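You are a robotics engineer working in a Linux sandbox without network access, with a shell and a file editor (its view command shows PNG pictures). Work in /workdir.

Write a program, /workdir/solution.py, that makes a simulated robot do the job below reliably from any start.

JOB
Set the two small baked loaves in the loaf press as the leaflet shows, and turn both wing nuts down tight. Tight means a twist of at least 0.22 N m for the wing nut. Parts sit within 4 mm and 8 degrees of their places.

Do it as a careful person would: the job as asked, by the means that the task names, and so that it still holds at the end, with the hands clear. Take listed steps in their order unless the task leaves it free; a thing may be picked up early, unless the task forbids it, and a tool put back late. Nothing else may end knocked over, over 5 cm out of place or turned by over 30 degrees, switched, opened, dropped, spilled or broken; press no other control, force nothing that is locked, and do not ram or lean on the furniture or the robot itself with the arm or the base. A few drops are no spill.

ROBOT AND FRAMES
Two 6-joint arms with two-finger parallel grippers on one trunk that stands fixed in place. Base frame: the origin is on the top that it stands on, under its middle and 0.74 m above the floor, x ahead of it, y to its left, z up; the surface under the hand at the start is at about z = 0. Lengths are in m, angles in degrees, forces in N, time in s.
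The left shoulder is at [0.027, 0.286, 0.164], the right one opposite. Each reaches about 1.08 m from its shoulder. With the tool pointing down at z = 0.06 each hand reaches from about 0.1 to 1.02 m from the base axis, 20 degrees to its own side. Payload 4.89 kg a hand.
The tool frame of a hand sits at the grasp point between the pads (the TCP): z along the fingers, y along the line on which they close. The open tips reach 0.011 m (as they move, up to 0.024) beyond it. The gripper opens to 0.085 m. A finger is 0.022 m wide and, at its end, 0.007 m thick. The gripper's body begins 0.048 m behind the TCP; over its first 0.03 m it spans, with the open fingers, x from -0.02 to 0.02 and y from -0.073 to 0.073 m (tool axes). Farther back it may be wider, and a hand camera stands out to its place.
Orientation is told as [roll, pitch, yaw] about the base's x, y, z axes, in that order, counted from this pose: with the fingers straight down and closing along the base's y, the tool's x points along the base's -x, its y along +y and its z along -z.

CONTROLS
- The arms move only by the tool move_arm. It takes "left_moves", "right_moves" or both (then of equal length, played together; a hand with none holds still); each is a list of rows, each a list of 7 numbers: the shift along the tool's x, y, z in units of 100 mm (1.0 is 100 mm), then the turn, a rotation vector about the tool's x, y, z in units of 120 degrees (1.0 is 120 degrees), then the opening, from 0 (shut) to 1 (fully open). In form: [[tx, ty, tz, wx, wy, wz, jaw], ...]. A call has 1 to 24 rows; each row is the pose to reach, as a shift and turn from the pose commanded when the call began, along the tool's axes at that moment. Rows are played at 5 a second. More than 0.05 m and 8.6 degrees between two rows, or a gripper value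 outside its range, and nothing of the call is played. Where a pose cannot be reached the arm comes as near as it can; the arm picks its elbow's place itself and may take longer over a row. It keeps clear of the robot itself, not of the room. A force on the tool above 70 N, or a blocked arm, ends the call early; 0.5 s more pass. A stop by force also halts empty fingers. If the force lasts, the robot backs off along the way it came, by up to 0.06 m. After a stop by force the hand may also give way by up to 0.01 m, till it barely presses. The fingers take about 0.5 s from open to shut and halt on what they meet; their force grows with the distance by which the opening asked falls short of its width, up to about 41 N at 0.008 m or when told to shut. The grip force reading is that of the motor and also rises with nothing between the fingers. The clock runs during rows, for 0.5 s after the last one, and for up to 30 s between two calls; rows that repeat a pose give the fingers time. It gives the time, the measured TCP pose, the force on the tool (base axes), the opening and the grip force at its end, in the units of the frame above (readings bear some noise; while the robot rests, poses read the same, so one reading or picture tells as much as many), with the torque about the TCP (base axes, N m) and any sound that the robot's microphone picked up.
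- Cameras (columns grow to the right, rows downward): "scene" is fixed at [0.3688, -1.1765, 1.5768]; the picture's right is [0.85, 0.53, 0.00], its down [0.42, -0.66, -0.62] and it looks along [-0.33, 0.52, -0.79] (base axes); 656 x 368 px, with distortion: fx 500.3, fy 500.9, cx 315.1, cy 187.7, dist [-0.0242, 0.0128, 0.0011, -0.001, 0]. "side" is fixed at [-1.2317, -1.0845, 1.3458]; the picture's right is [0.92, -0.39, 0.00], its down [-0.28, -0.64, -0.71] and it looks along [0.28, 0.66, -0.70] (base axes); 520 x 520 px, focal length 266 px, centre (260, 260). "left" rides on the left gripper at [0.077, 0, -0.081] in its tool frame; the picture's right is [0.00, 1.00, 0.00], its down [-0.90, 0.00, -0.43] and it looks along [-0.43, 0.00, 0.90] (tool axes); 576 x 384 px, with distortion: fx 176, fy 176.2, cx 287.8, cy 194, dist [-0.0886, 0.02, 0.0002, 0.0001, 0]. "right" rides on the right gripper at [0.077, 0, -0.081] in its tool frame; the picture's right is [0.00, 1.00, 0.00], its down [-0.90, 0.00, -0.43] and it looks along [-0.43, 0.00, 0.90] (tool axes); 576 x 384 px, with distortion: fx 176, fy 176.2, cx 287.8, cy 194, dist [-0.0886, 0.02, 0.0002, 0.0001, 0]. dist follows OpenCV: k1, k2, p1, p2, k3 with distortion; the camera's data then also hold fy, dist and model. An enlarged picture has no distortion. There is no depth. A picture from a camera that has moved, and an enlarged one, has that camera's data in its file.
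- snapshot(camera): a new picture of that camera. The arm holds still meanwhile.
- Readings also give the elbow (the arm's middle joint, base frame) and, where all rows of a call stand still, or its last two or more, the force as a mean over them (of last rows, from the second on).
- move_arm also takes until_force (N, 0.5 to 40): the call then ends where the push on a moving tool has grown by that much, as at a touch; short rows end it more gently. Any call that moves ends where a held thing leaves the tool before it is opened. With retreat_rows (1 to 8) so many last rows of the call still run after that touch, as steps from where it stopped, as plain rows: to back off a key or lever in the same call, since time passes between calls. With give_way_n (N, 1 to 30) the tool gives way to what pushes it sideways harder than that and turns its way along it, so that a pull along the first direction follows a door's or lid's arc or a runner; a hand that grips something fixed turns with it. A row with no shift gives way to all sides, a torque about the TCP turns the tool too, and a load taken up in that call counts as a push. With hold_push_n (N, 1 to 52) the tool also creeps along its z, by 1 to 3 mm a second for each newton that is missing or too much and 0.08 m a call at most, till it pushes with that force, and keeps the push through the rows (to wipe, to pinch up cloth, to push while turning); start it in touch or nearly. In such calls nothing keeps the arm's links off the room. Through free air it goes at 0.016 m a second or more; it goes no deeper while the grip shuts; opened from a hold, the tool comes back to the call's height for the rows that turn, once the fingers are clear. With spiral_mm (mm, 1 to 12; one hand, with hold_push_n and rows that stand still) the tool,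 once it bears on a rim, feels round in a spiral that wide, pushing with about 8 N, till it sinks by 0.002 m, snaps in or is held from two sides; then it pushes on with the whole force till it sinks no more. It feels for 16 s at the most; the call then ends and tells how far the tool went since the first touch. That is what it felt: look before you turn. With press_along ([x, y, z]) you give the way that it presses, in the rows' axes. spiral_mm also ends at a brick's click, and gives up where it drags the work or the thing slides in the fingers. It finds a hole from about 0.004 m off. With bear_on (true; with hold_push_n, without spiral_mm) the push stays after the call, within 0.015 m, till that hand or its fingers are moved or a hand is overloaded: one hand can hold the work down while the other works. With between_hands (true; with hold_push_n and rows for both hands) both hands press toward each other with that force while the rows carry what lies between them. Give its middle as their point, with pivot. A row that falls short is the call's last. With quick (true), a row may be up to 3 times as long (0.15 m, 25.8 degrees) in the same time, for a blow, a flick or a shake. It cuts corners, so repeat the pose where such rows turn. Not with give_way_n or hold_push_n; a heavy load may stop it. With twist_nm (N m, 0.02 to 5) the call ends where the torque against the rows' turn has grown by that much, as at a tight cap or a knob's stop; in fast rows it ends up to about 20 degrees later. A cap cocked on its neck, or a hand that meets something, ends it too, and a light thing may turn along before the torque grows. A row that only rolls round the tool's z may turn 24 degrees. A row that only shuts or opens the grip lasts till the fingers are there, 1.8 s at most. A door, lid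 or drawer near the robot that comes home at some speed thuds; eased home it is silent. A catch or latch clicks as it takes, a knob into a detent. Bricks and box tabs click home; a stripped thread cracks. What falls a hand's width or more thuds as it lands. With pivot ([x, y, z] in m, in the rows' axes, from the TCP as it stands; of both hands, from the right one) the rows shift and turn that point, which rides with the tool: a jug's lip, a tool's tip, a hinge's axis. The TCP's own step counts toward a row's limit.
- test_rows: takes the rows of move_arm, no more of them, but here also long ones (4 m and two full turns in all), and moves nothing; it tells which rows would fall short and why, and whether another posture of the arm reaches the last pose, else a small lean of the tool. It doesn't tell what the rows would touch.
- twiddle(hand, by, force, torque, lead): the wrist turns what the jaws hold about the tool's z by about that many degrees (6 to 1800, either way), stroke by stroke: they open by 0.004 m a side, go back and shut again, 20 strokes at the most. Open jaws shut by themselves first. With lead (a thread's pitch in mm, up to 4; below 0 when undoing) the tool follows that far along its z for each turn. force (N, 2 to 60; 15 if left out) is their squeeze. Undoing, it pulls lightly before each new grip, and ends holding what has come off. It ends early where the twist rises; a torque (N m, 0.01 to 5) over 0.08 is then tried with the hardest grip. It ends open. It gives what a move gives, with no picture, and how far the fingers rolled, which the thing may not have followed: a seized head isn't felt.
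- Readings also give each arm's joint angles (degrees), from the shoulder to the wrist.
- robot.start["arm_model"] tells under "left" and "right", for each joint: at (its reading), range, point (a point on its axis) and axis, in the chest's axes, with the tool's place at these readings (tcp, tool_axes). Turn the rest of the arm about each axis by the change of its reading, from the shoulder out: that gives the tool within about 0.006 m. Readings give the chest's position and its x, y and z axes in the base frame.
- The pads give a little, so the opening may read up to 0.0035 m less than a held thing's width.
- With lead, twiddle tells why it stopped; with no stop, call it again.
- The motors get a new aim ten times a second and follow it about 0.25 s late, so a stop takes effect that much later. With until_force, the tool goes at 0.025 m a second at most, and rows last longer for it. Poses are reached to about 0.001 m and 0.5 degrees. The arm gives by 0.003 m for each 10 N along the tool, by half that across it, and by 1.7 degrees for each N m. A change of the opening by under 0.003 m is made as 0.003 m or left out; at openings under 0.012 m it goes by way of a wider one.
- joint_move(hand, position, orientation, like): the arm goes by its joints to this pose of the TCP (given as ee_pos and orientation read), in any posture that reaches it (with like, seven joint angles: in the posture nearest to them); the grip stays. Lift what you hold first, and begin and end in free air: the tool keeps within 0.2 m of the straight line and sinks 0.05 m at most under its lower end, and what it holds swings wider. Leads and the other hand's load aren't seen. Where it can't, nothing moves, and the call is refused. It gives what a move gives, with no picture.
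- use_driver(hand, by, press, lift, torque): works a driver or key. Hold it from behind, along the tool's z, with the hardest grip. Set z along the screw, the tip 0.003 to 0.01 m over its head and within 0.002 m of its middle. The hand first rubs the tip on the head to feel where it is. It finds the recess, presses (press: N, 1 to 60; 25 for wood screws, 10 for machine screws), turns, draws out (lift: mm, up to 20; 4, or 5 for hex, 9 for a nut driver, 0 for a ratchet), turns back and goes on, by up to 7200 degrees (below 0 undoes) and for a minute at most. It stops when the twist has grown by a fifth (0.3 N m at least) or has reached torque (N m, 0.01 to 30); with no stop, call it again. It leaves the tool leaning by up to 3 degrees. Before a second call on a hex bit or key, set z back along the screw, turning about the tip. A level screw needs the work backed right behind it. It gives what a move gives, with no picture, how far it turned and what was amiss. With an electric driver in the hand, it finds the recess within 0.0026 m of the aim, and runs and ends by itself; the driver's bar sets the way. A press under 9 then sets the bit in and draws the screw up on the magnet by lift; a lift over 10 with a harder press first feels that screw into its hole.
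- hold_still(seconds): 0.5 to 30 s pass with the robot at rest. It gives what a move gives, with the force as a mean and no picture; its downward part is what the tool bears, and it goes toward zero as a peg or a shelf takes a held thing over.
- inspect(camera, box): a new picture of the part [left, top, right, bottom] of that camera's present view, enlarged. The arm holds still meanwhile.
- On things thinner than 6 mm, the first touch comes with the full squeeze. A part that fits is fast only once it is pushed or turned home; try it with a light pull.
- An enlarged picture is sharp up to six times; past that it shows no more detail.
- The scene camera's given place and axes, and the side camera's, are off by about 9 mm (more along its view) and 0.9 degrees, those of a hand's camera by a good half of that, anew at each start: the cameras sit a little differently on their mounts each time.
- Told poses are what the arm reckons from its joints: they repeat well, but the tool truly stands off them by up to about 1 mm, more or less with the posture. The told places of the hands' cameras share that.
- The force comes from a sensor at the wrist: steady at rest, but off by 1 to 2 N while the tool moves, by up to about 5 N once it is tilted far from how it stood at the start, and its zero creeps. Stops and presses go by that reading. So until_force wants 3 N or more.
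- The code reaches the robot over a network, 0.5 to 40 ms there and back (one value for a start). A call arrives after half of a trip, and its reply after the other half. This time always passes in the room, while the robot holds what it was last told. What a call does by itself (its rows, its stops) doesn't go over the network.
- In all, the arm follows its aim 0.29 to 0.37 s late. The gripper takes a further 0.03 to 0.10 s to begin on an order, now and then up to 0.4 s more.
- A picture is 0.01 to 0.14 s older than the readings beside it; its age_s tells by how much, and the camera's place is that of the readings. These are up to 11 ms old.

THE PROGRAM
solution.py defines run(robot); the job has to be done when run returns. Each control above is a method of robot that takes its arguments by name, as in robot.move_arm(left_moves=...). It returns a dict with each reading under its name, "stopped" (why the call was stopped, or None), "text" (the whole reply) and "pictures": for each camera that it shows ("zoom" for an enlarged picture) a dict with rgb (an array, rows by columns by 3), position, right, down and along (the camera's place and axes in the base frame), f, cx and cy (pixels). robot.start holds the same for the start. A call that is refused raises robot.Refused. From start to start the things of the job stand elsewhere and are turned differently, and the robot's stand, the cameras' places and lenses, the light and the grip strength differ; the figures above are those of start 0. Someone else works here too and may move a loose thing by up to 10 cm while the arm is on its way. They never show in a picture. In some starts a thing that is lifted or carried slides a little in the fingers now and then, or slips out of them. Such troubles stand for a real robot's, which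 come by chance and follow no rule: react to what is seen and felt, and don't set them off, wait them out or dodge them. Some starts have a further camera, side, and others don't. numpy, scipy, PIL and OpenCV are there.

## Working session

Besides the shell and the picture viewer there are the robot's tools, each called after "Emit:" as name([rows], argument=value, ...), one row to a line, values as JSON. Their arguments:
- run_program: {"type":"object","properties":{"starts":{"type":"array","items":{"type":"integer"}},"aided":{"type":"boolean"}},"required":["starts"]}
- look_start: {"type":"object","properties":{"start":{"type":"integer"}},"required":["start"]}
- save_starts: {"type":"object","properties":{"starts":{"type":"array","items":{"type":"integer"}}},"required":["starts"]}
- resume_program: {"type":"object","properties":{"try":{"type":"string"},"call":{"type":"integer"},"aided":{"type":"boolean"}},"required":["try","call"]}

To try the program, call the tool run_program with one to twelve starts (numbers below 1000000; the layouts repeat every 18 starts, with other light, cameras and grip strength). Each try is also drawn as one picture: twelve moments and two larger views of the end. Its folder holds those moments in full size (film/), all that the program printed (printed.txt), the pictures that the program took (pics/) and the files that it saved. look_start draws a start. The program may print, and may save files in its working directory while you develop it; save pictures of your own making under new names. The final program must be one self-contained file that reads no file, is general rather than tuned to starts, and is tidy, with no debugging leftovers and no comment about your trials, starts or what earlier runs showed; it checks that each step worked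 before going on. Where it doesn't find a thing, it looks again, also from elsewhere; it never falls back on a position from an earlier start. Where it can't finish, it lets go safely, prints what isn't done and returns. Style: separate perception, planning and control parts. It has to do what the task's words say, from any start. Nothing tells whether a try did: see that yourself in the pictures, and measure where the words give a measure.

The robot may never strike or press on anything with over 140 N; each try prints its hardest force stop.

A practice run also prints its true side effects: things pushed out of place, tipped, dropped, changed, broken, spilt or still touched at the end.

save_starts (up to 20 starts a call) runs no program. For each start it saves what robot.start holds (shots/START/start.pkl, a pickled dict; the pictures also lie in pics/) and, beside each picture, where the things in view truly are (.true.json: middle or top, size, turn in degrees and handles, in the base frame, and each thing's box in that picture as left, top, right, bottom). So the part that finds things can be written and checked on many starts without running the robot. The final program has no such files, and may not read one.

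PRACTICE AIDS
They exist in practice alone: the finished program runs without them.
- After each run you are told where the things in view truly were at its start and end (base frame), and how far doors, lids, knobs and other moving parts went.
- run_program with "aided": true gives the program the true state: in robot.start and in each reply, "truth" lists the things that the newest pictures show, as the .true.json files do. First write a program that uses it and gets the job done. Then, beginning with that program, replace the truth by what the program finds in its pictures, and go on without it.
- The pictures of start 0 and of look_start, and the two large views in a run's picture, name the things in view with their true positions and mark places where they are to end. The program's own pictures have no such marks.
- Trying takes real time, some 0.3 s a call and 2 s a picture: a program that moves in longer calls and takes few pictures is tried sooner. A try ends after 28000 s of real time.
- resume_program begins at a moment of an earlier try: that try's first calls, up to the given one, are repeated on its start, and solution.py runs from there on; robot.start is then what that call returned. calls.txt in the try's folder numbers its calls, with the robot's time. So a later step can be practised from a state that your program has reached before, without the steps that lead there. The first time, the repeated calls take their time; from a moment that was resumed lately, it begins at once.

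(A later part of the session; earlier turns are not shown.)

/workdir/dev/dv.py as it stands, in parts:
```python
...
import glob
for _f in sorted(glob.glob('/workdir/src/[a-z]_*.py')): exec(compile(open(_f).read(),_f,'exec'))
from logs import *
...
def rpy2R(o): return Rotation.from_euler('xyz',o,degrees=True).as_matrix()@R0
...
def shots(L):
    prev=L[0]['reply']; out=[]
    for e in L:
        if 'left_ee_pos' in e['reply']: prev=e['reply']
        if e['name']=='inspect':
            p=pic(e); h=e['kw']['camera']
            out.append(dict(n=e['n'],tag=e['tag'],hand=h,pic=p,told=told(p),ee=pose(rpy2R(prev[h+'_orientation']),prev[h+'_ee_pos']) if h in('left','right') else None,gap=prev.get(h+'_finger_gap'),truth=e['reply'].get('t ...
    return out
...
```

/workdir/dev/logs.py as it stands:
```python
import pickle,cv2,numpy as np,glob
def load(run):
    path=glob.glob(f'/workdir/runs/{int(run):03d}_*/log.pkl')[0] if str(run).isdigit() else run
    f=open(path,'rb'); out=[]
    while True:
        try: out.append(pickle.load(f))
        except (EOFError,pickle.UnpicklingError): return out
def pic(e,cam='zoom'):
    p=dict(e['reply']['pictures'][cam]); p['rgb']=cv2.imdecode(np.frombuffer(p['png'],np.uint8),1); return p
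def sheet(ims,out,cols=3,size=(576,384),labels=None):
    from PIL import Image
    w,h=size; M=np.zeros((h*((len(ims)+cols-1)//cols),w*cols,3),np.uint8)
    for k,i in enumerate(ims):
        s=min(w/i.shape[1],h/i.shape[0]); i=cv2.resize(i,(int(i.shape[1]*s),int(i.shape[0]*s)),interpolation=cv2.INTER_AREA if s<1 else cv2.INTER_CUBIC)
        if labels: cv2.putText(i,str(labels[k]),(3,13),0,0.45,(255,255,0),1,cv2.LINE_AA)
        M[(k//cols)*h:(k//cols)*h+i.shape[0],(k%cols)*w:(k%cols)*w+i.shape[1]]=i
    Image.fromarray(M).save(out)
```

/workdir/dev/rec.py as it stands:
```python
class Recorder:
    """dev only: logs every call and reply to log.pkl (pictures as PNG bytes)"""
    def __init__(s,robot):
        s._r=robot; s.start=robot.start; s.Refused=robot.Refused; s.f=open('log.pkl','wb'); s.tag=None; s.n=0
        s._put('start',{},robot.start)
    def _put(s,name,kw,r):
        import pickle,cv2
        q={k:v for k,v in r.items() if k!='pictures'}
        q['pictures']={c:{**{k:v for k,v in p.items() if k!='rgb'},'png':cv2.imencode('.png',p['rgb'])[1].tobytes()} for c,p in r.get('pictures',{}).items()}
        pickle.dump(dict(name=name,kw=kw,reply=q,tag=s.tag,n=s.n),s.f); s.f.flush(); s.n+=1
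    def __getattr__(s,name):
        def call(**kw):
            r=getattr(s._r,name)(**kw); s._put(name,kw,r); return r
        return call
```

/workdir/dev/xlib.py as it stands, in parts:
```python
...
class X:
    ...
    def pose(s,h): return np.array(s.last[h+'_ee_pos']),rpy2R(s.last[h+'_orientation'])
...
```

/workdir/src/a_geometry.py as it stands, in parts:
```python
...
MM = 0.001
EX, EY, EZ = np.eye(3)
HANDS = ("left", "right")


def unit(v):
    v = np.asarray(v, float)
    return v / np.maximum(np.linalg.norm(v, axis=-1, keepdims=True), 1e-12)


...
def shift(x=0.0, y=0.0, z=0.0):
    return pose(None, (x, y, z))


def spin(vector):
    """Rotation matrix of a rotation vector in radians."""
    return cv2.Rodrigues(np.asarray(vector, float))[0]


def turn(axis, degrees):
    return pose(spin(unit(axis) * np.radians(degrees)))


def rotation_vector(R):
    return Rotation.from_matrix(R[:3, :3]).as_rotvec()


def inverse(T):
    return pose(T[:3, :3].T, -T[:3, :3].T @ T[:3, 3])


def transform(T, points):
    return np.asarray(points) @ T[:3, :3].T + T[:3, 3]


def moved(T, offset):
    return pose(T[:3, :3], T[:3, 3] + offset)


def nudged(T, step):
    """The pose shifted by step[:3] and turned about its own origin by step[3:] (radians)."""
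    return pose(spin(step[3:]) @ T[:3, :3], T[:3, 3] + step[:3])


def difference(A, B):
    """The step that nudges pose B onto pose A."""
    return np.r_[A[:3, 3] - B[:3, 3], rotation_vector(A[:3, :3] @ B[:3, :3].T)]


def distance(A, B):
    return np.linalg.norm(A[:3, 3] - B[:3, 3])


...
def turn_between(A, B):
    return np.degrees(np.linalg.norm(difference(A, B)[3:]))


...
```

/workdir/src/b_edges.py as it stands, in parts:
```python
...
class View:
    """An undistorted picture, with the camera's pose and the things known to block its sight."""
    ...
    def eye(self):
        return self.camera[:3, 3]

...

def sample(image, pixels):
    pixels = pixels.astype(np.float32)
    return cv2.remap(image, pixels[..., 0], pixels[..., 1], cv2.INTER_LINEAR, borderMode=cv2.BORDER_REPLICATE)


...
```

View /tmp/g.png

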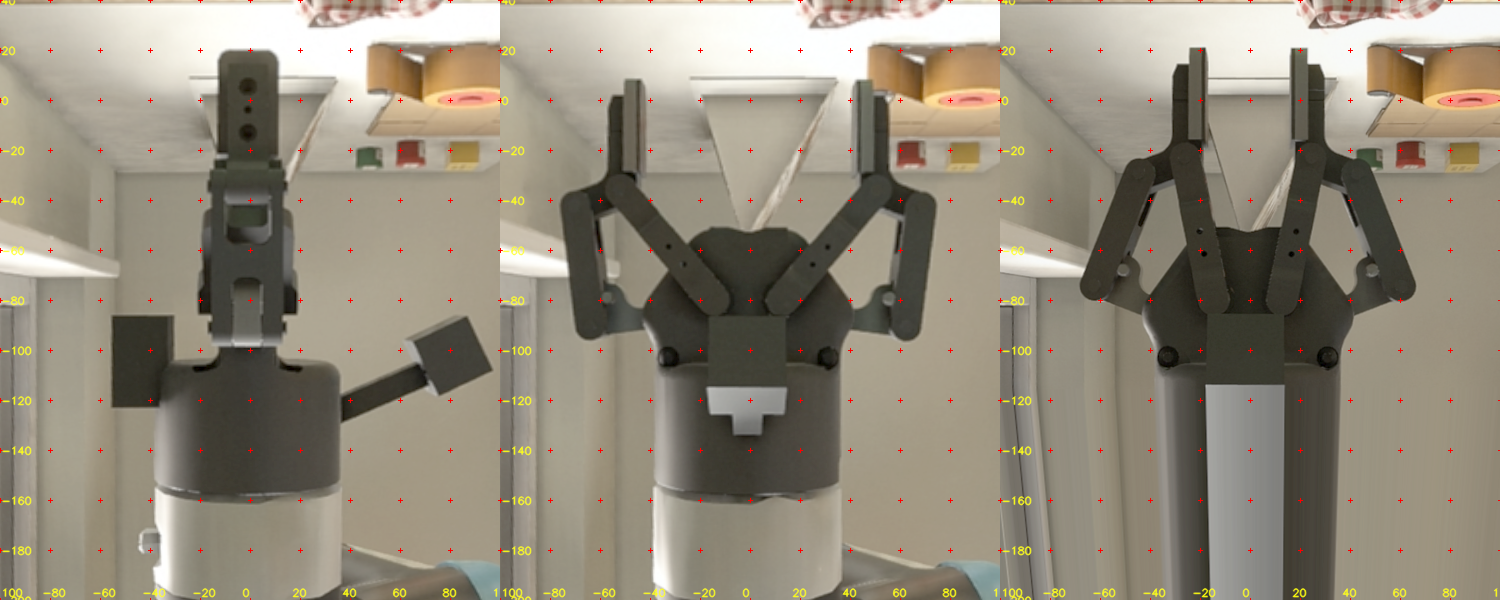

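```bash
cd /workdir && python3 - <<'E'
exec(open('dev/dv.py').read())
for run in (4,6):
    L=load(run); aim={h:pose(rpy2R(L[0]['reply'][h+'_orientation']),L[0]['reply'][h+'_ee_pos']) for h in HANDS}
    seen=set(); k=0
    for e in L[1:]:
        if e['name']!='move_arm': continue
        r=e['reply']
        for h in HANDS:
            rows=e['kw'].get(h+'_moves')
            if not rows: continue
            row=np.array(rows[-1]); aim[h]=aim[h]@pose(spin(row[3:6]*np.radians(120)),row[:3]*.1)
            M=pose(rpy2R(r[h+'_orientation']),r[h+'_ee_pos']); d=difference(M,aim[h])
            k+=1
            if (run==4 and k<45) or (run==6 and 8<k<30): print(e['n'],h[0],len(rows),(d[:3]*1e3).round(1),np.degrees(d[3:]).round(2),'STOP' if r['stopped'] else '')
            if r['stopped']:
                aim[h]=M
                s=r['stopped'][20:]
                if s not in seen: seen.add(s); print('   ',r['stopped'])
E
```

```text
1 r 5 [-0.4  0.3 -0.4] [ 0.4 -0.1  0. ] 
2 l 4 [-0.1  0.6  0.1] [-0.1 -0.3 -0. ] 
3 l 4 [-0.1 -0.   0.3] [ 0.2 -0.3 -0. ] 
6 l 3 [-0.7 -0.   0.2] [-0.1 -0.2 -0. ] 
9 l 5 [-0.3 -0.5 -0.6] [ 0.4 -0.1 -0. ] 
12 l 3 [-0.2  0.1  0.3] [ 0.1 -0.1 -0. ] 
15 l 4 [-0.3 -0.2  0.1] [-0.1  0.1 -0. ] 
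18 l 3 [-0.1 -0.1  0.7] [-0.1 -0.1 -0.1] 
21 l 11 [ 0.1 -0.2  0.2] [-0.16  0.1  -0.07] 
24 l 7 [ 1.8  1.2 -0.1] [-0.02  0.08 -0.57] 
27 l 17 [-0.   0.4 -0.2] [-0.12 -0.02  0.03] 
30 l 12 [-0.6  0.   0.1] [-0.12 -0.22 -0.07] 
33 l 11 [-0.5  0.3 -0. ] [ 0.13  0.13 -0.17] 
36 l 11 [-0.  -0.2 -0.1] [-0.07  0.03  0.13] 
39 l 12 [-0.2 -0.3  0.1] [-0.07  0.03  0.23] 
42 l 6 [-0.5  0.1 -0.1] [-0.07  0.03 -0.07] 
45 l 3 [-0.7 -0.   0.5] [ 0.03 -0.27 -0.17] 
50 l 12 [-0.   0.1 -0.5] [-0.17 -0.07  0.13] 
52 l 11 [-0.1 -0.   0.1] [0.02 0.05 0.03] 
54 l 4 [-0.2  0.2  0.3] [-0.07  0.04  0.27] 
59 l 1 [-0.6 -0.2  0.1] [-0.16  0.03 -0.08] 
64 l 12 [-0.9 -0.6  0.2] [ 0.01 -0.05 -0.01] 
66 l 12 [-0.1 -0.5  0.4] [-0.19  0.05  0.19] 
68 l 4 [ 0.  -0.2  0.4] [0.21 0.05 0.19] 
71 l 2 [-0.6 -0.3  0.2] [ 0.01 -0.15 -0.21] 
74 l 8 [-0.5 -0.4  0.4] [ 0.29 -0.02 -0.11] 
77 l 8 [-0.5 -0.2  0.3] [ 0.11  0.03 -0.04] 
80 l 7 [-0.4 -0.4  0.6] [-0.09  0.01  0.16] 
83 l 7 [-0.2 -0.4 -0. ] [-0.09  0.01  0.06] 
86 l 2 [-0.3 -0.4  0.1] [-0.19  0.02 -0.14] 
89 l 8 [-0.7 -0.6  0.5] [-0.06 -0.12  0.06] 
92 l 8 [-0.9 -0.4  0.6] [-0.06  0.23  0.02] 
95 l 7 [-0.5 -0.3  0.2] [-0.31 -0.1  -0.08] 
98 l 7 [-0.6  0.2  0.2] [-0.01  0.1   0.12] 
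101 l 2 [-0.3 -0.2 -0.2] [-0.21 -0.    0.02] 
104 l 8 [-0.9 -0.3  0.2] [ 0.25 -0.16 -0.18] 
107 l 8 [-0.3  0.3  0.5] [0.07 0.1  0.09] 
110 l 7 [-0.2 -0.4  0.2] [-0.    0.03 -0.11] 
113 l 7 [-0.9 -0.3 -0.3] [ 0.32  0.27 -0.21] 
116 l 2 [-0.2 -0.   0.2] [ 0.02 -0.03 -0.01] 
119 l 8 [-0.   0.1  0.4] [-0.05 -0.11 -0.01] 
122 l 8 [-0.5 -0.3  0.5] [-0.06  0.14  0.15] 
125 l 7 [-0.5 -0.4  0.5] [ 0.14  0.15 -0.15] 
128 l 11 [-0.9 -0.7  0.3] [-0.06 -0.25 -0.05] 
11 l 5 [-0.2  0.4  0. ] [ 0.1 -0.  -0.2] 
12 l 1 [-0.6  0.6 -0.2] [0.2 0.1 0.1] 
13 l 8 [-0.8  0.2 16. ] [-0.1 -0.  -0.1] STOP
    stopped in row 5 (left hand): the force on the tool changed by as much as was asked; the commanded pose now lies on the row's line, as far along as the tool got
14 l 2 [ 0.   0.  -0.2] [ 0.1  0.1 -0. ] 
15 l 1 [0.3 0.  0.1] [ 0.1 -0.  -0. ] 
16 l 8 [ 0.6 -0.5 16.2] [0.  0.  0.1] STOP
17 l 2 [-0.2  0.5 -0.5] [ 0.1  0.1 -0.1] 
18 l 1 [-0.1  0.5 -0.8] [ 0.1  0.  -0. ] 
19 l 8 [-0.2  0.3  5.5] [ 0.   0.1 -0. ] STOP
20 l 2 [-0.2  0.2  0.1] [ 0.1 -0.  -0.1] 
21 l 1 [-0.3  0.8 -0.2] [ 0.1 -0.1 -0.1] 
22 l 8 [-0.1  0.7 20.1] [ 0.1 -0.1 -0.1] STOP
23 l 2 [-0.1 -0.2 -0.4] [0.1 0.1 0.1] 
24 l 1 [-0.  -1.2 -0.1] [0. 0. 0.] 
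25 l 8 [ 0.3 -1.1 16. ] [-0.1  0.   0.1] STOP
26 l 2 [-0.3  0.2 -0.5] [ 0.1  0.1 -0.1] 
27 l 8 [-0.   0.2 16. ] [0. 0. 0.] STOP
28 l 3 [  0.4   0.9 -10.5] [ 0.3  0.1 -0. ] STOP
    stopped in row 3 (left hand): it sank and bears again, or is held from two sides; the commanded pose is now the measured one
31 l 1 [-0.1  0.  -0.1] [0. 0. 0.] 
32 l 3 [-0.3  0.3 -0. ] [0. 0. 0.] 
34 l 5 [-0.6 -0.2  0.1] [-0.   0.2 -0. ] 
    stopped in row 10 (left hand): the force on the tool changed by as much as was asked; the commanded pose now lies on the row's line, as far along as the tool got
```

```bash
cd /workdir
cat > src/m_kinematics.py <<'E'


# ======================================================================================
# Planning: the arms' kinematics and the room that they take
# ======================================================================================

def spins(axis, radians):
    """Rotation matrices about one axis, for an array of angles."""
    K = np.cross(axis, np.eye(3)).T
    a = np.asarray(radians)[..., None, None]
    return np.eye(3) + np.sin(a) * K + (1 - np.cos(a)) * (K @ K)


def swing(axis, a, b):
    """The angles in radians about the axis that take directions a towards directions b."""
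    return np.arctan2(np.cross(a, b) @ axis, (a * b).sum(-1) - (a @ axis) * (b @ axis))


def rotated(R, v):
    return (R @ np.asarray(v)[..., None])[..., 0]


class Kinematics:
    """Closed-form model of a six-joint arm with its elbow up, from the axes that the robot tells."""
    WRIST_BENDS = (20, 160)
    JOINT_MARGIN = 3.0

    def __init__(self, model, chest):
        self.joints = [i for i, axis in enumerate(model["axis"]) if np.any(axis)]
        self.rest = np.array(model["at"])[self.joints]
        self.limits = np.array(model["range"])[self.joints] + [self.JOINT_MARGIN, -self.JOINT_MARGIN]
        self.limits[4] = self.WRIST_BENDS
        self.points = transform(chest, np.array(model["point"])[self.joints])
        self.axes = unit(np.array(model["axis"])[self.joints] @ chest[:3, :3].T)
        self.tool = chest @ pose(Rotation.from_matrix(np.array(model["tool_axes"]).T).as_matrix(), model["tcp"])
        self.wrist = self.points[4] + self.axes[4] * ((self.points[5] - self.points[4]) @ self.axes[4])
        self.link_of_ball, self.balls = self._link_balls()

    def _link_balls(self):
        foot, shoulder, elbow, hinge, knuckle = self.points[:5]
        inward = unit(knuckle - hinge)
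        upper = elbow + inward * ((shoulder - elbow) @ inward)
        links = [(0, foot, shoulder, 0.07, 3), (1, shoulder, upper, 0.066, 9), (2, upper, elbow, 0.068, 3),
                 (2, elbow, hinge, 0.052, 9), (2, hinge - 0.015 * inward, knuckle, 0.05, 4),
                 (3, knuckle - 0.02 * unit(self.wrist - knuckle), self.wrist, 0.05, 4)]
        owners = np.concatenate([[link] * count for link, *_, count in links])
        return owners, np.vstack([string_of_balls(*link[1:]) for link in links])

    def motions(self, angles):
        """How each link has moved from its rest, for rows of joint angles: shape (rows, 6, 4, 4)."""
        turns = np.radians(np.atleast_2d(angles) - self.rest)
        chain = np.tile(np.eye(4), (len(turns), 6, 1, 1))
        for i in range(6):
            R = spins(self.axes[i], turns[:, i])
            chain[:, i, :3, :3], chain[:, i, :3, 3] = R, self.points[i] - R @ self.points[i]
            if i:
                chain[:, i] = chain[:, i - 1] @ chain[:, i]
        return chain

    def poses(self, angles):
        return self.motions(angles)[:, 5] @ self.tool

    def link_centres(self, angles):
        motions = self.motions(angles)[:, self.link_of_ball]
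        return rotated(motions[..., :3, :3], self.balls[:, :3]) + motions[..., :3, 3]

    def solve(self, poses):
        """Joint angles for a stack of tool poses, and which of them the arm reaches."""
        (foot, shoulder, elbow, hinge), (up, side, _, hinge_axis, bend_axis, roll_axis) = self.points[:4], self.axes
        motion = poses @ inverse(self.tool)
        R = motion[:, :3, :3]
        wrist = R @ self.wrist + motion[:, :3, 3] - foot
        height, offset = wrist @ up, (self.wrist - foot) @ side
        ahead = np.cross(side, up) * np.sign(np.cross(side, up) @ (self.wrist - foot))
        reach_squared = (wrist ** 2).sum(1) - height ** 2 - offset ** 2
        planar = np.sqrt(np.abs(reach_squared))[:, None] * ahead + offset * side + height[:, None] * up
        pan = swing(up, planar, wrist)
        R = spins(up, -pan) @ R
        pitch = swing(side, bend_axis, np.cross(side, R @ roll_axis) * np.sign(np.cross(side, roll_axis) @ bend_axis))
        R = spins(side, -pitch) @ R
        bend = swing(bend_axis, roll_axis, R @ roll_axis)
        roll = swing(roll_axis, bend_axis, spins(bend_axis, -bend) @ R @ bend_axis)
        span = foot + planar - spins(side, pitch) @ (self.wrist - hinge) - shoulder
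        upper, fore, span = (v - (v @ side)[..., None] * side for v in (elbow - shoulder, hinge - elbow, span))
        cosine = ((span ** 2).sum(1) - upper @ upper - fore @ fore) / (2 * np.linalg.norm(upper) * np.linalg.norm(fore))
        flex = np.arccos(np.clip(cosine, -1, 1)) - swing(side, upper, fore)
        lift = swing(side, upper + spins(side, flex) @ fore, span)
        turns = np.c_[pan, lift, flex, (pitch - lift - flex) * np.sign(hinge_axis @ side), bend, roll]
        middle = self.limits.mean(1)
        angles = (self.rest + np.degrees(turns) - middle + 180) % 360 - 180 + middle
        within = ((angles >= self.limits[:, 0]) & (angles <= self.limits[:, 1])).all(1)
        return angles, within & (reach_squared > 0.05 ** 2) & (np.abs(cosine) < 0.97)
E
cat >> src/a_geometry.py <<'E'
def string_of_balls(first, last, radius, count):
    """Rows of x, y, z and radius: balls evenly spaced from one centre to another."""
    return np.c_[np.linspace(first, last, count), np.full(count, radius)]
E
python3 - <<'E'
exec(open('dev/dv.py').read())
L=load(4); s=L[0]['reply']
chest=pose(np.array(s['chest axes']).T,s['chest position'])
for h in HANDS:
    K=Kinematics(s['arm_model'][h],chest)
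    R=[e['reply'] for e in L if h+'_ee_pos' in e['reply']]
    P=np.array([pose(rpy2R(r[h+'_orientation']),r[h+'_ee_pos']) for r in R]); Q=np.array([r[h+'_joint angles'] for r in R])[:,K.joints]
    q,ok=K.solve(P); print(ok.mean(),np.abs(q-Q).max(0),np.abs(K.poses(q)-P).max(),np.abs(K.poses(Q)-P)[:,:3,3].max())
E
```

```text
0.9852941176470589 [0.1419 0.1447 0.1253 0.1405 0.1022 0.2154] 8.184262819610488e-05 0.0008365421634495829
1.0 [0.2307 0.1984 0.1148 0.1566 0.1058 0.218 ] 8.066068200263121e-05 0.0009062438115740035
```

```bash
cd /workdir && cat > src/n_room.py <<'E'


def finger_reach(gap):
    """How far the finger tips stand beyond the TCP at an opening."""
    return np.sqrt(0.0575 ** 2 - (gap / 2 - 0.0057) ** 2) - 0.033


def hand_balls(gap):
    """Balls that fill the gripper at an opening, in the tool frame: those of its body, then the fingers'."""
    y, z = gap / 2 / MM, finger_reach(gap) / MM
    body = [(0, 0, -120, 42), (0, 0, -155, 41), (0, 0, -190, 41), (0, 0, -225, 44), (0, 0, -260, 46),
            (80, 0, -99, 20), (52, 0, -115, 13), (-42, 0, -96, 18), (-42, 0, -112, 18),
            (0, 9, -68, 21), (0, -9, -68, 21), (0, 24, -88, 21), (0, -24, -88, 21)]
    finger = [(x, y + 3.5, z - back, 3.7) for x in (-7.5, 0, 7.5) for back in (3.7, 10, 17, 25, 33)]
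    finger += [(x, y + out, z, 0) for x in (-10.5, 10.5) for out in (0, 7)]
    finger += [(0, y + 7, z - back, 7) for back in (13, 24, 35)]
    for x in (-1, 1):
        finger += list(string_of_balls((5 * x, y + 25, z - 51), (5 * x, 61, -85), 10, 4))
        finger += list(string_of_balls((11 * x, y + 9, z - 46), (11 * x, 13, -77), 9, 4))
    return MM * np.array(body), MM * np.vstack([finger, np.array(finger) * [1, -1, 1, 1]])


class Room:
    """The solids and balls that a moving arm has to keep clear of."""
    FAR = 0.03

    def __init__(self, solids, balls):
        self.solids, self.balls = solids, balls

    def clearance(self, centres, radii):
        """For each row of balls, its least distance from anything in the room, up to FAR."""
        gaps = np.minimum(centres[..., 2] - radii, self.FAR)
        low, high = centres.min((0, 1)) - radii.max() - self.FAR, centres.max((0, 1)) + radii.max() + self.FAR
        radii = np.broadcast_to(radii, gaps.shape)
        for solid in self.solids:
            if (solid.low < high).all() and (solid.high > low).all():
                near = centres[..., 2] - radii < solid.high[2] + self.FAR
                gaps[near] = np.minimum(gaps[near], solid.distances(centres[near]) - radii[near])
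        for ball in self.balls:
            if (ball[:3] - ball[3] < high).all() and (ball[:3] + ball[3] > low).all():
                gaps = np.minimum(gaps, np.linalg.norm(centres - ball[:3], axis=-1) - ball[3] - radii)
        return gaps.min(1)


def placed_balls(poses, balls):
    return np.einsum("nij,mj->nmi", poses[:, :3, :3], balls[:, :3]) + poses[:, None, :3, 3]


class Reach:
    """Tells where one arm can go in a room."""
    ARM_MARGIN = 8 * MM
    BODY_MARGIN = 2 * MM

    def __init__(self, kinematics, room):
        self.kinematics, self.room = kinematics, room

    def check(self, poses, gap, load=None):
        """Joint angles and clearances of a stack of tool poses; the clearance is -1 where out of reach."""
        arm = self.kinematics
        angles, reached = arm.solve(poses)
        clearance = np.where(reached, Room.FAR, -1.0)
        body, fingers = hand_balls(gap)
        body = body + [0, 0, 0, self.BODY_MARGIN]
        for balls in (fingers, body, load):
            alive = clearance > 0
            if balls is not None and alive.any():
                gaps = self.room.clearance(placed_balls(poses[alive], balls), balls[:, 3])
                clearance[alive] = np.minimum(clearance[alive], gaps)
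        alive = clearance > 0
        if alive.any():
            links, radii = arm.link_centres(angles[alive]), arm.balls[:, 3] + self.ARM_MARGIN
            moving, inner = arm.link_of_ball > 0, np.flatnonzero(arm.link_of_ball < 3)[:-4]
            hand = np.vstack([body, fingers[::6]] + ([] if load is None else [load[::4]]))
            own = np.linalg.norm(placed_balls(poses[alive], hand)[:, :, None] - links[:, None, inner], axis=-1)
            own = (own - hand[:, 3:] - radii[inner]).min((1, 2))
            clearance[alive] = np.minimum.reduce([clearance[alive], own, self.room.clearance(links[:, moving], radii[moving])])
        return angles, clearance
E
cat >> src/a_geometry.py <<'E'


def blend(A, B, shares):
    """Poses at the given shares of the straight way from A to B."""
    step = difference(B, A)
    return np.array([nudged(A, share * step) for share in shares])


class Solid:
    """A box with rounded upright edges, for keeping clear of; fully rounded it is a cylinder."""

    def __init__(self, frame, half, radius=0.0, margin=0.0):
        self.frame, self.half, self.radius, self.margin = frame, np.array(half, float), radius, margin
        extent = np.abs(frame[:3, :3]) @ self.half + margin
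        self.low, self.high = frame[:3, 3] - extent, frame[:3, 3] + extent

    def at(self, T, margin=0.0):
        return Solid(T @ self.frame, self.half, self.radius, self.margin + margin)

    def distances(self, points):
        x, y, z = (np.abs((points - self.frame[:3, 3]) @ self.frame[:3, :3]) - self.half).T
        x, y = x + self.radius, y + self.radius
        side = np.hypot(np.maximum(x, 0), np.maximum(y, 0)) + np.minimum(np.maximum(x, y), 0) - self.radius
        return np.hypot(np.maximum(side, 0), np.maximum(z, 0)) + np.minimum(np.maximum(side, z), 0) - self.margin
E
cat > src/s_arms.py <<'E'


# ======================================================================================
# Control: moving the arms and taking pictures
# ======================================================================================

class Arms:
    """Both arms. Keeps the latest readings, and the poses and openings that were commanded."""
    ROWS_PER_CALL = 20

    def __init__(self, robot):
        self.robot, self.reading = robot, robot.start
        self.aim = {hand: self.pose(hand) for hand in HANDS}
        self.opening = {hand: min(self.gap(hand), FULL_OPENING) for hand in HANDS}

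    def pose(self, hand):
        rotation = Rotation.from_euler("xyz", self.reading[f"{hand}_orientation"], degrees=True).as_matrix()
        return pose(rotation, self.reading[f"{hand}_ee_pos"]) @ DOWN

    def angles(self, hand):
        return np.array(self.reading[f"{hand}_joint angles"])

    def gap(self, hand):
        return self.reading[f"{hand}_finger_gap"]

    def squeeze(self, hand):
        return self.reading[f"{hand}_grip_force"]

    def force(self, hand):
        return np.array(self.reading[f"{hand}_contact_force"])

    def torque(self, hand):
        return np.array(self.reading[f"{hand}_ft_torque"])

    def play(self, paths, **options):
        """Plays a list of tool poses for each given hand. Returns why it was stopped, or None."""
        length = max(len(path) for path in paths.values())
        paths = {hand: list(path) + [path[-1]] * (length - len(path)) for hand, path in paths.items()}
        for part in np.array_split(np.arange(length), -(-length // self.ROWS_PER_CALL)):
            stopped = self._call({hand: [path[i] for i in part] for hand, path in paths.items()}, options)
            if stopped:
                return stopped
        return None

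    def _call(self, paths, options):
        moves = {f"{hand}_moves": [self._row(hand, T) for T in path] for hand, path in paths.items()}
        self.reading = self.robot.move_arm(**moves, **options)
        stopped = self.reading["stopped"]
        for hand, path in paths.items():
            if stopped and "on the row's line" in stopped:
                self.aim[hand] = nearest_on_path([self.aim[hand]] + path, self.pose(hand))
            elif stopped or "hold_push_n" in options:
                self.aim[hand] = self.pose(hand)
            else:
                self.aim[hand] = path[-1]
        return stopped

    def _row(self, hand, T):
        step = inverse(self.aim[hand]) @ T
        row = np.r_[step[:3, 3] / 0.1, np.degrees(rotation_vector(step)) / 120, self.opening[hand] / FULL_OPENING]
        return row.tolist()

    def go(self, hand, target, step=0.03, **options):
        """Moves the tool straight to a pose."""
        return self.play({hand: straight(self.aim[hand], target, step)}, **options)

    def set_jaws(self, hand, opening):
        self.opening[hand] = float(np.clip(opening, 0, FULL_OPENING))
        return self.play({hand: [self.aim[hand]]})

    def rest(self, seconds=0.5):
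        self.reading = self.robot.hold_still(seconds=seconds)

    def settle(self, *hands):
        """Lets free hands come to rest, and corrects the record of their commanded poses."""
        self.rest()
        for hand in hands:
            self.aim[hand] = blend(self.aim[hand], self.pose(hand), [0.4])[0]


class HandCamera:
    """The camera on one hand, with the mount that places it on the tool."""
    SHARP_ZOOM = 6

    def __init__(self, arms, hand):
        self.arms, self.hand = arms, hand
        picture = arms.robot.start["pictures"][hand]
        self.size = np.array(picture["rgb"].shape[1::-1])
        self.lens = np.array([[picture["f"], 0, picture["cx"]], [0, picture.get("fy", picture["f"]), picture["cy"]], [0, 0, 1]])
        self.distortion = np.array(picture.get("dist", np.zeros(5)), float)
        self.mount = inverse(arms.pose(hand)) @ pose(self._told_axes(picture), picture["position"])
        self.told_axes = self.mount[:3, :3]

    @staticmethod
    def _told_axes(picture):
        return Rotation.from_matrix(np.array([picture["right"], picture["down"], picture["along"]]).T).as_matrix()

    def enlarge(self, middle, zoom):
        """A view of the part of the picture round a pixel."""
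        half = self.size / 2 / np.clip(zoom, 1, self.SHARP_ZOOM)
        middle = np.clip(middle, half, self.size - half)
        box = np.round(np.r_[middle - half, middle + half]).astype(int).tolist()
        picture = self.arms.robot.inspect(camera=self.hand, box=box)["pictures"]["zoom"]
        tool = pose(self._told_axes(picture) @ self.told_axes.T, self.arms.pose(self.hand)[:3, 3])
        view = View(picture["rgb"], picture["f"], (picture["cx"] - 0.5, picture["cy"] - 0.5), tool @ self.mount)
        view.tool, view.gap = tool, self.arms.gap(self.hand)
        return view

    def look_at(self, points, border=6):
        """The most enlarged view that shows all the points."""
        local = transform(inverse(self.arms.pose(self.hand) @ self.mount), points)
        local[:, 2] = np.maximum(local[:, 2], 0.02)
        local[:, :2] = np.clip(local[:, :2], -2 * local[:, 2:], 2 * local[:, 2:])
        pixels = cv2.projectPoints(local, np.zeros(3), np.zeros(3), self.lens, self.distortion)[0][:, 0]
        low, high = np.maximum(pixels.min(0) - border, 0), np.minimum(pixels.max(0) + border, self.size)
        return self.enlarge((low + high) / 2, (self.size / np.maximum(high - low, 1)).min())
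E
cat > src/o_paths.py <<'E'


def eased(rows):
    """Shares of a way, row by row, that start and end at half speed."""
    steps = np.ones(int(np.ceil(max(rows, 1))) + 1)
    steps[[0, -1]] = 0.5
    return np.cumsum(steps) / steps.sum()


def straight(A, B, step=ROW_STEP):
    return list(blend(A, B, eased(max(distance(A, B) / step, turn_between(A, B) / ROW_TURN))))


def by_joints(kinematics, first, last):
    """Rows of tool poses along the way on which all joints turn evenly."""
    probe = kinematics.poses(np.linspace(first, last, 13))
    rate = max(max(distance(A, B) / ROW_STEP, turn_between(A, B) / ROW_TURN) for A, B in zip(probe, probe[1:]))
    return list(kinematics.poses(first + (last - first) * eased(12 * rate)[:, None]))


def nearest_on_path(path, T):
    """The pose on a path of rows that is nearest to T."""
    best = []
    for A, B in zip(path, path[1:]):
        way, offset = (difference(end, A) * [1, 1, 1, 0.1, 0.1, 0.1] for end in (B, T))
        share = np.clip(offset @ way / max(way @ way, 1e-12), 0, 1)
        best.append((np.linalg.norm(offset - share * way), blend(A, B, [share])[0]))
    return min(best, key=lambda entry: entry[0])[1]
E
python3 - <<'E'
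import re
p='/workdir/src/a_geometry.py'; s=open(p).read()
s=s.replace('HANDS = ("left", "right")\n','HANDS = ("left", "right")\nDOWN = np.diag([-1.0, 1.0, -1.0, 1.0])  # the tool with its fingers straight down\nFULL_OPENING = 0.085\nROW_STEP, ROW_TURN = 0.04, 8.0\n')
open(p,'w').write(s)
E
cat > dev/build.py <<'E'
"""build.py [extra.py ...]: solution.py = src/* (+ recorder and extras for dev)"""
import glob,sys,re
s=''.join(open(f).read() for f in sorted(glob.glob('/workdir/src/[a-z]_*.py')))
s=re.sub(r'\n{4,}','\n\n\n',s)
if len(sys.argv)>1:
    s+='\n\n'+open('/workdir/dev/rec.py').read()
    for f in sys.argv[1:]: s+='\n\n'+open(f).read()
open('/workdir/solution.py','w').write(s); compile(s,'solution.py','exec'); print(s.count('\n'),'lines')
E
cat > dev/e6.py <<'E'
def tool_at(p,yaw,lean=0): return shift(*p)@turn(EZ,yaw)@turn(EY,lean)@DOWN
def run(robot):
    import time
    t0=time.time()
    robot=Recorder(robot); arms=Arms(robot); s=robot.start
    chest=pose(np.array(s['chest axes']).T,s['chest position'])
    K={h:Kinematics(s['arm_model'][h],chest) for h in HANDS}; C={h:HandCamera(arms,h) for h in HANDS}
    def way(h,T):
        q,ok=K[h].solve(np.array([arms.aim[h],T]))
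        if not ok[1]: print('unreachable',h,T[:3,3],q[1])
        return by_joints(K[h],q[0],q[1])
    for k,(x,yl,yr) in enumerate(((0.47,0.20,-0.14),(0.27,0.27,-0.22))):
        st=arms.play({'left':way('left',tool_at((x,yl,0.37),-90)),'right':way('right',tool_at((x,yr,0.37),90))}); arms.settle(*HANDS)
        if st: print(st)
        robot.tag='survey'
        for h in HANDS:
            sg=1 if h=='left' else -1
            mid=288+sg*(x-0.35)*330*1
            for u in (-94,94):
                for v in (64,190): C[h].enlarge(np.array([mid+u,v]),3)
        robot.tag='wide'
        for h in HANDS: robot.snapshot(camera=h)
    tr={}
    for e in (s,robot.snapshot(camera='scene')):
        for t in e['truth']: tr[t['name']]=t
    bar=tr['press bar']; b=np.array(bar['centre']); pts=b+np.array([[x,y,0] for x in(-.03,.03) for y in(-.15,.15)])
    for h,sg in (('left',1),('right',-1)):
        o=HANDS[h=='left']
        arms.play({o:way(o,tool_at((0.38,-sg*0.5,0.33),sg*90))})
        for yaw,lean,dist in ((-90,20,.30),(0,-25,.24),(90,20,.30),(160,25,.24),(-20,25,.24)):
            R=turn(EZ,sg*yaw)@turn(EY,lean)@DOWN
            T=moved(R,b-R[:3,:3]@np.array([0.077,0,dist-0.081]))
            st=arms.play({h:way(h,T)}); arms.settle(h)
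            if st: print(st)
            robot.tag='cal'; C[h].look_at(pts); robot.tag=None
    print('real',time.time()-t0,'sim',arms.reading['t'])
E
python3 dev/build.py dev/e6.py
```

```text
720 lines
```

Emit:
run_program(starts=[0,3,6], aided=true)

```text
start 0: the program ran to its end; ended at 82 s after 63 calls; force stops 0; side effects: none; picture: runs/007_start0/film.png
truly, at the start (base frame, m): press base middle [0.202, 0.012, 0.078], turned -99.0 degrees; press bar middle [0.397, 0.045, 0.019], turned -90.0 degrees; press mould middle [0.463, 0.392, 0.038], turned -85.0 degrees; small baked loaf middle [0.38, -0.195, 0.032], turned -87.0 degrees; pressing plate middle [0.461, -0.141, 0.027], turned -105.0 degrees; wooden spacer middle [0.215, 0.211, 0.027], turned 89.0 degrees; black washer middle [0.47, 0.185, 0.022], turned -90.0 degrees; press mould middle [0.401, 0.278, 0.039], turned 160.0 degrees; small baked loaf middle [0.272, -0.256, 0.032], turned 41.0 degrees; pressing plate middle [0.441, -0.301, 0.025], turned -53.0 degrees; wooden spacer middle [0.237, 0.354, 0.027], turned 123.0 degrees; black washer middle [0.47, 0.13, 0.022], turned -90.0 degrees; wing nut middle [0.47, 0.065, 0.023], turned -90.0 degrees; wing nut middle [0.439, 0.044, 0.02], turned -88.0 degrees; loaf press leaflet middle [0.626, 0.037, 0.133], turned -90.0 degrees; green board middle [0.365, 0.045, 0.013], turned -90.0 degrees
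truly, at the end (base frame, m): press base middle [0.202, 0.012, 0.078], turned -99.0 degrees; press bar middle [0.397, 0.045, 0.019], turned -90.0 degrees; press mould middle [0.463, 0.392, 0.038], turned -85.0 degrees; small baked loaf middle [0.38, -0.195, 0.032], turned -87.0 degrees; pressing plate middle [0.461, -0.141, 0.027], turned -105.0 degrees; wooden spacer middle [0.215, 0.211, 0.027], turned 89.0 degrees; black washer middle [0.47, 0.185, 0.022], turned -90.0 degrees; press mould middle [0.401, 0.278, 0.039], turned 160.0 degrees; small baked loaf middle [0.272, -0.256, 0.032], turned 41.0 degrees; pressing plate middle [0.441, -0.301, 0.025], turned -53.0 degrees; wooden spacer middle [0.237, 0.354, 0.027], turned 123.0 degrees; black washer middle [0.47, 0.13, 0.022], turned -90.0 degrees; wing nut middle [0.47, 0.065, 0.023], turned -90.0 degrees; wing nut middle [0.439, 0.044, 0.02], turned -88.0 degrees; loaf press leaflet middle [0.626, 0.037, 0.133], turned -90.0 degrees; green board middle [0.365, 0.045, 0.013], turned -90.0 degrees
real 52.78856587409973 sim 82.5

start 3: the program ran to its end; ended at 85 s after 63 calls; force stops 0; side effects: none; picture: runs/007_start3/film.png
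truly, at the start (base frame, m): press base middle [0.192, 0.018, 0.077], turned -80.0 degrees; press bar middle [0.397, 0.045, 0.019], turned -90.0 degrees; press mould middle [0.477, 0.372, 0.039], turned -2.0 degrees; small baked loaf middle [0.38, -0.195, 0.032], turned -87.0 degrees; pressing plate middle [0.473, -0.11, 0.027], turned -90.0 degrees; wooden spacer middle [0.192, 0.235, 0.015], turned -66.0 degrees; black washer middle [0.47, 0.185, 0.022], turned -90.0 degrees; press mould middle [0.425, 0.281, 0.039], turned 15.0 degrees; small baked loaf middle [0.198, -0.184, 0.029], turned -158.0 degrees; pressing plate middle [0.453, -0.309, 0.024], turned -117.0 degrees; wooden spacer middle [0.18, 0.354, 0.015], turned -85.0 degrees; black washer middle [0.47, 0.13, 0.022], turned -90.0 degrees; wing nut middle [0.449, 0.063, 0.021], turned 104.0 degrees; wing nut middle [0.493, -0.038, 0.021], turned 137.0 degrees; loaf press leaflet middle [0.625, 0.045, 0.133], turned -90.0 degrees; green board middle [0.365, 0.045, 0.013], turned -90.0 degrees
truly, at the end (base frame, m): press base middle [0.192, 0.018, 0.077], turned -80.0 degrees; press bar middle [0.397, 0.045, 0.019], turned -90.0 degrees; press mould middle [0.477, 0.372, 0.039], turned -2.0 degrees; small baked loaf middle [0.38, -0.195, 0.032], turned -87.0 degrees; pressing plate middle [0.473, -0.11, 0.027], turned -90.0 degrees; wooden spacer middle [0.192, 0.235, 0.015], turned -66.0 degrees; black washer middle [0.47, 0.185, 0.022], turned -90.0 degrees; press mould middle [0.425, 0.281, 0.039], turned 15.0 degrees; small baked loaf middle [0.198, -0.184, 0.029], turned -158.0 degrees; pressing plate middle [0.453, -0.309, 0.024], turned -117.0 degrees; wooden spacer middle [0.18, 0.354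, 0.015], turned -85.0 degrees; black washer middle [0.47, 0.13, 0.022], turned -90.0 degrees; wing nut middle [0.449, 0.063, 0.021], turned 104.0 degrees; wing nut middle [0.493, -0.038, 0.021], turned 137.0 degrees; loaf press leaflet middle [0.625, 0.045, 0.133], turned -90.0 degrees; green board middle [0.365, 0.045, 0.013], turned -90.0 degrees
real 52.66052198410034 sim 84.8

start 6: the program ran to its end; ended at 86 s after 63 calls; force stops 0; side effects: none; picture: runs/007_start6/film.png
truly, at the start (base frame, m): press base middle [0.295, 0.045, 0.08], turned -90.0 degrees; press bar middle [0.397, 0.045, 0.019], turned -90.0 degrees; press mould middle [0.47, 0.332, 0.039], turned 148.0 degrees; small baked loaf middle [0.38, -0.195, 0.032], turned -87.0 degrees; pressing plate middle [0.473, -0.11, 0.027], turned -90.0 degrees; wooden spacer middle [0.191, 0.239, 0.02], turned 174.0 degrees; black washer middle [0.47, 0.185, 0.022], turned -90.0 degrees; press mould middle [0.34, 0.332, 0.039], turned 142.0 degrees; small baked loaf middle [0.241, -0.162, 0.032], turned -149.0 degrees; pressing plate middle [0.542, -0.252, 0.023], turned -40.0 degrees; wooden spacer middle [0.172, 0.324, 0.015], turned -92.0 degrees; black washer middle [0.47, 0.13, 0.022], turned -90.0 degrees; wing nut middle [0.458, 0.045, 0.02], turned 28.0 degrees; wing nut middle [0.336, 0.244, 0.02], turned 164.0 degrees; loaf press leaflet middle [0.625, 0.045, 0.133], turned -90.0 degrees; green board middle [0.365, 0.045, 0.013], turned -90.0 degrees
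truly, at the end (base frame, m): press base middle [0.295, 0.045, 0.08], turned -90.0 degrees; press bar middle [0.397, 0.045, 0.019], turned -90.0 degrees; press mould middle [0.47, 0.332, 0.039], turned 148.0 degrees; small baked loaf middle [0.38, -0.195, 0.032], turned -87.0 degrees; pressing plate middle [0.473, -0.11, 0.027], turned -90.0 degrees; wooden spacer middle [0.191, 0.239, 0.02], turned 174.0 degrees; black washer middle [0.47, 0.185, 0.022], turned -90.0 degrees; press mould middle [0.34, 0.332, 0.039], turned 142.0 degrees; small baked loaf middle [0.241, -0.162, 0.032], turned -149.0 degrees; pressing plate middle [0.542, -0.252, 0.023], turned -40.0 degrees; wooden spacer middle [0.172, 0.324, 0.015], turned -92.0 degrees; black washer middle [0.47, 0.13, 0.022], turned -90.0 degrees; wing nut middle [0.458, 0.045, 0.02], turned 28.0 degrees; wing nut middle [0.336, 0.244, 0.02], turned 164.0 degrees; loaf press leaflet middle [0.625, 0.045, 0.133], turned -90.0 degrees; green board middle [0.365, 0.045, 0.013], turned -90.0 degrees
real 56.013185024261475 sim 85.9
```

```bash
ls /workdir/runs
```

```text
002_start10
003_start10
004_start7
005_start7
006_start7
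007_start0
007_start3
007_start6
```

```bash
cd /workdir && python3 - <<'E'
exec(open('dev/dv.py').read())
L=load('runs/007_start6/log.pkl'); A=[s for s in shots(L) if s['tag']=='survey']
for s in A[:4]: print(s['box'],s['pic']['f'],s['pic']['cx'],s['pic']['cy'],s['pic']['rgb'].shape)
ims=[np.vstack([np.hstack([A[k]['pic']['rgb'],A[k+2]['pic']['rgb']]),np.hstack([A[k+1]['pic']['rgb'],A[k+3]['pic']['rgb']])]) for k in (0,8,4,12)]
sheet(ims,'/tmp/g.png',cols=2,size=(864,576))
E
```

```text
[138, 0, 330, 128] 456.9 443.4 558.1 (384, 576, 3)
[138, 126, 330, 254] 492.3 453.0 204.3 (384, 576, 3)
[326, 0, 518, 128] 456.6 -93.4 557.7 (384, 576, 3)
[326, 126, 518, 254] 467.8 -102.1 203.9 (384, 576, 3)
```

View /tmp/g.png

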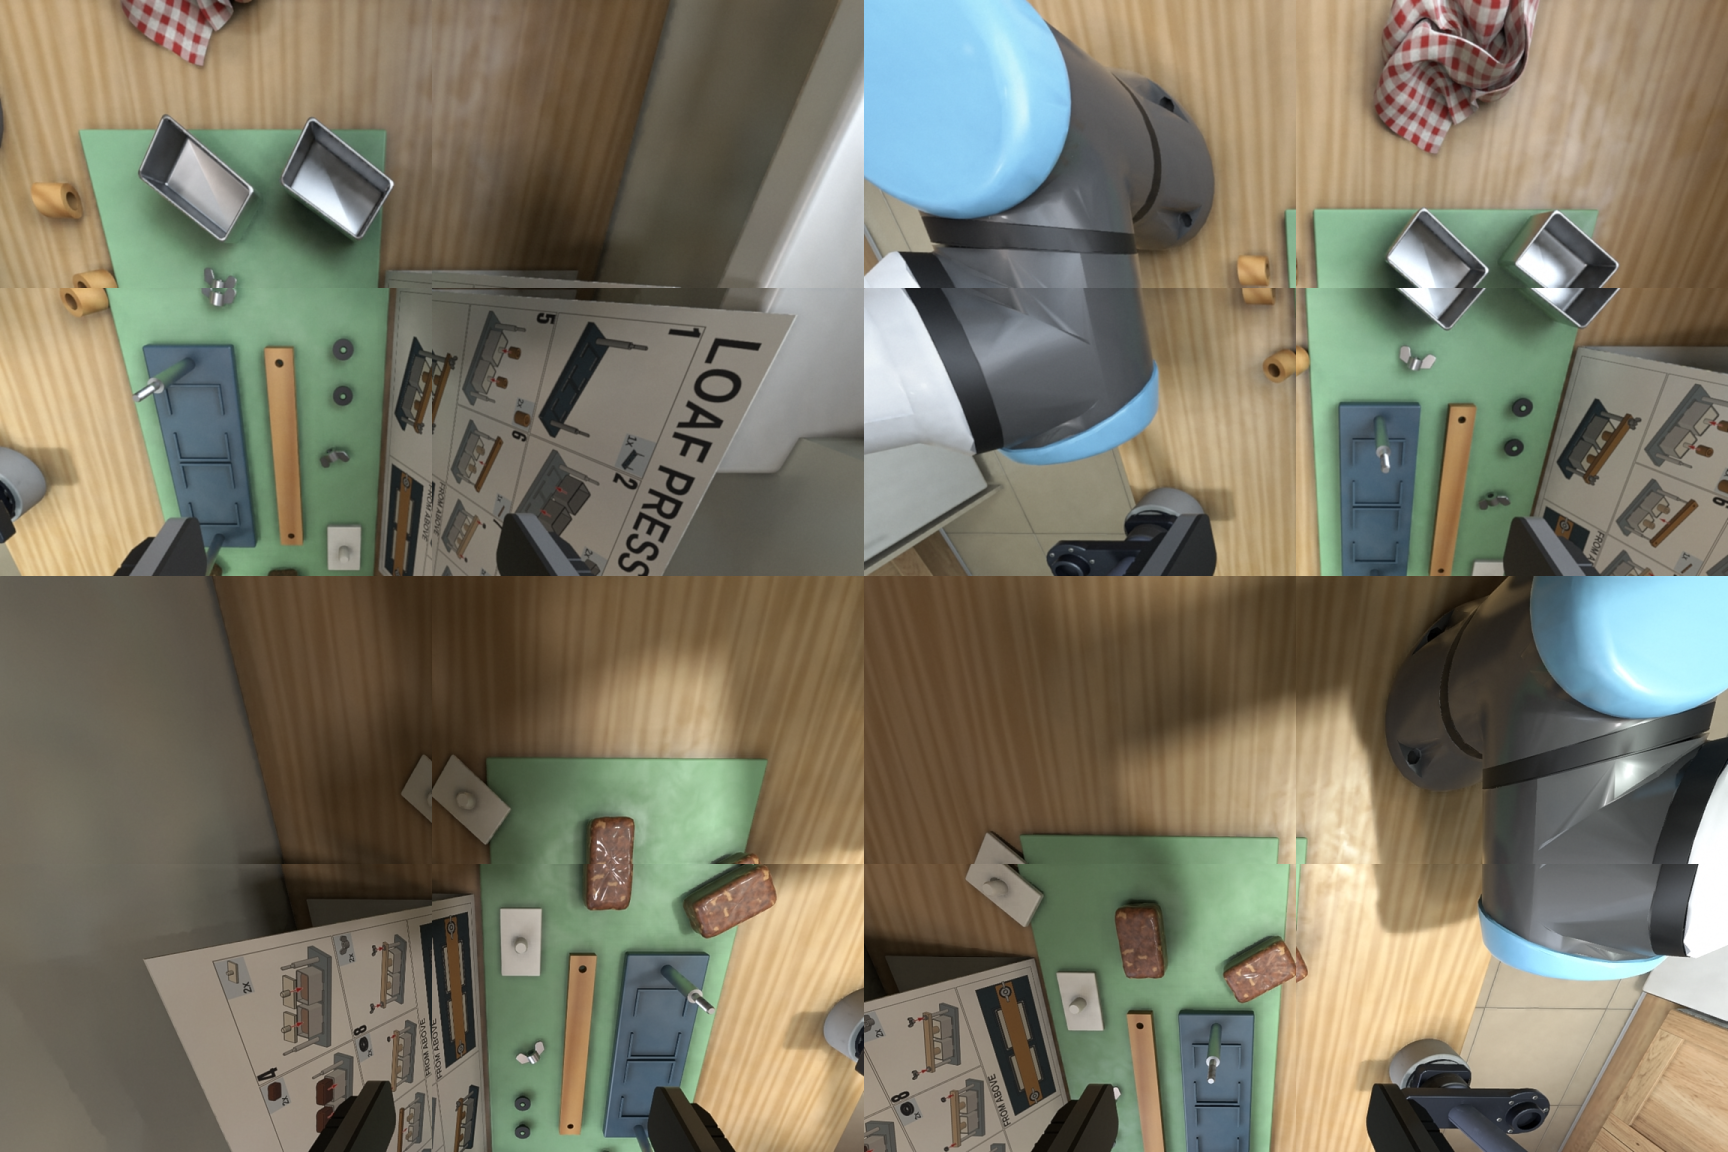

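```bash
cd /workdir && python3 - <<'E'
p='/workdir/src/s_arms.py'; s=open(p).read()
i=s.index('    def look_at(self, points, border=6):')
s=s[:i]+'''    def _pixel_box(self, points, border):
        local = transform(inverse(self.arms.pose(self.hand) @ self.mount), points)
        local[:, 2] = np.maximum(local[:, 2], 0.02)
        local[:, :2] = np.clip(local[:, :2], -2 * local[:, 2:], 2 * local[:, 2:])
        pixels = cv2.projectPoints(local, np.zeros(3), np.zeros(3), self.lens, self.distortion)[0][:, 0]
        return np.clip(pixels.min(0) - border, 0, self.size), np.clip(pixels.max(0) + border, 0, self.size)

    def look_at(self, points, tiles=1):
        """The most enlarged view that shows all the points, stitched from tiles x tiles pictures."""
        low, high = self._pixel_box(points, border=5)
        span = np.maximum(high - low, 1) / tiles
        zoom = (self.size / (span + 6 * (tiles > 1))).min()
        views = [self.enlarge(low + span * (np.array(place) + 0.5), zoom) for place in np.ndindex(tiles, tiles)]
        return views[0] if tiles == 1 else stitched(views)
'''
open(p,'w').write(s)
p='/workdir/src/b_edges.py'; s=open(p).read()
s=s.replace('''def sample(image, pixels):''','''def stitched(views):
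    """One view made of several enlargements that were taken from the same place."""
    f = np.mean([view.f for view in views])
    low = np.min([-view.centre * f / view.f for view in views], 0)
    high = np.max([(view.size - view.centre) * f / view.f for view in views], 0)
    size = tuple((high - low).astype(int).tolist())
    total, weight = np.zeros(size[::-1] + (3,), np.float32), np.zeros(size[::-1], np.float32)
    for view in views:
        warp = np.c_[np.eye(2) * f / view.f, -low - view.centre * f / view.f]
        inner = np.pad(np.ones(view.size[::-1] - 4, np.float32), 2)
        share = cv2.warpAffine(cv2.distanceTransform(inner.astype(np.uint8), cv2.DIST_C, 3), warp, size)
        total += share[..., None] * cv2.warpAffine(view.rgb, warp, size, flags=cv2.INTER_CUBIC, borderMode=cv2.BORDER_REPLICATE)
        weight += share
    whole = View((total / np.maximum(weight, 1e-6)[..., None]).astype(np.uint8), f, -low, views[0].camera)
    whole.tool, whole.gap, whole.filled = views[0].tool, views[0].gap, ndimage.binary_erosion(weight > 0, iterations=3)
    return whole


def sample(image, pixels):''')
open(p,'w').write(s)
p='/workdir/dev/e6.py'; s=open(p).read()
a=s.index("            sg=1 if h=='left' else -1\n"); b=s.index("        robot.tag='wide'")
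s=s[:a]+'''            ys=(-0.02,0.52) if h=='left' else (-0.47,0.08)
            C[h].look_at(np.array([[x,y,0.02] for x in (0.08,0.62) for y in ys]),tiles=2)
'''+s[s.index("    tr={}"):]
s=s.replace("for yaw,lean,dist in ((-90,20,.30),(0,-25,.24),(90,20,.30),(160,25,.24),(-20,25,.24)):","for yaw,lean,dist in ((-90,25,.26),(-20,-25,.24),(20,30,.24),(90,10,.26)):")
s=s.replace("pts=b+np.array([[x,y,0] for x in(-.03,.03) for y in(-.15,.15)])","pts=b+np.array([[x,y,0] for x in(-.03,.09) for y in(-.15,.15)])")
s=s.replace("((0.47,0.20,-0.14),(0.27,0.27,-0.22))","((0.46,0.19,-0.13),(0.26,0.27,-0.22))")
open(p,'w').write(s)
E
python3 dev/build.py dev/e6.py
```

```text
740 lines
```

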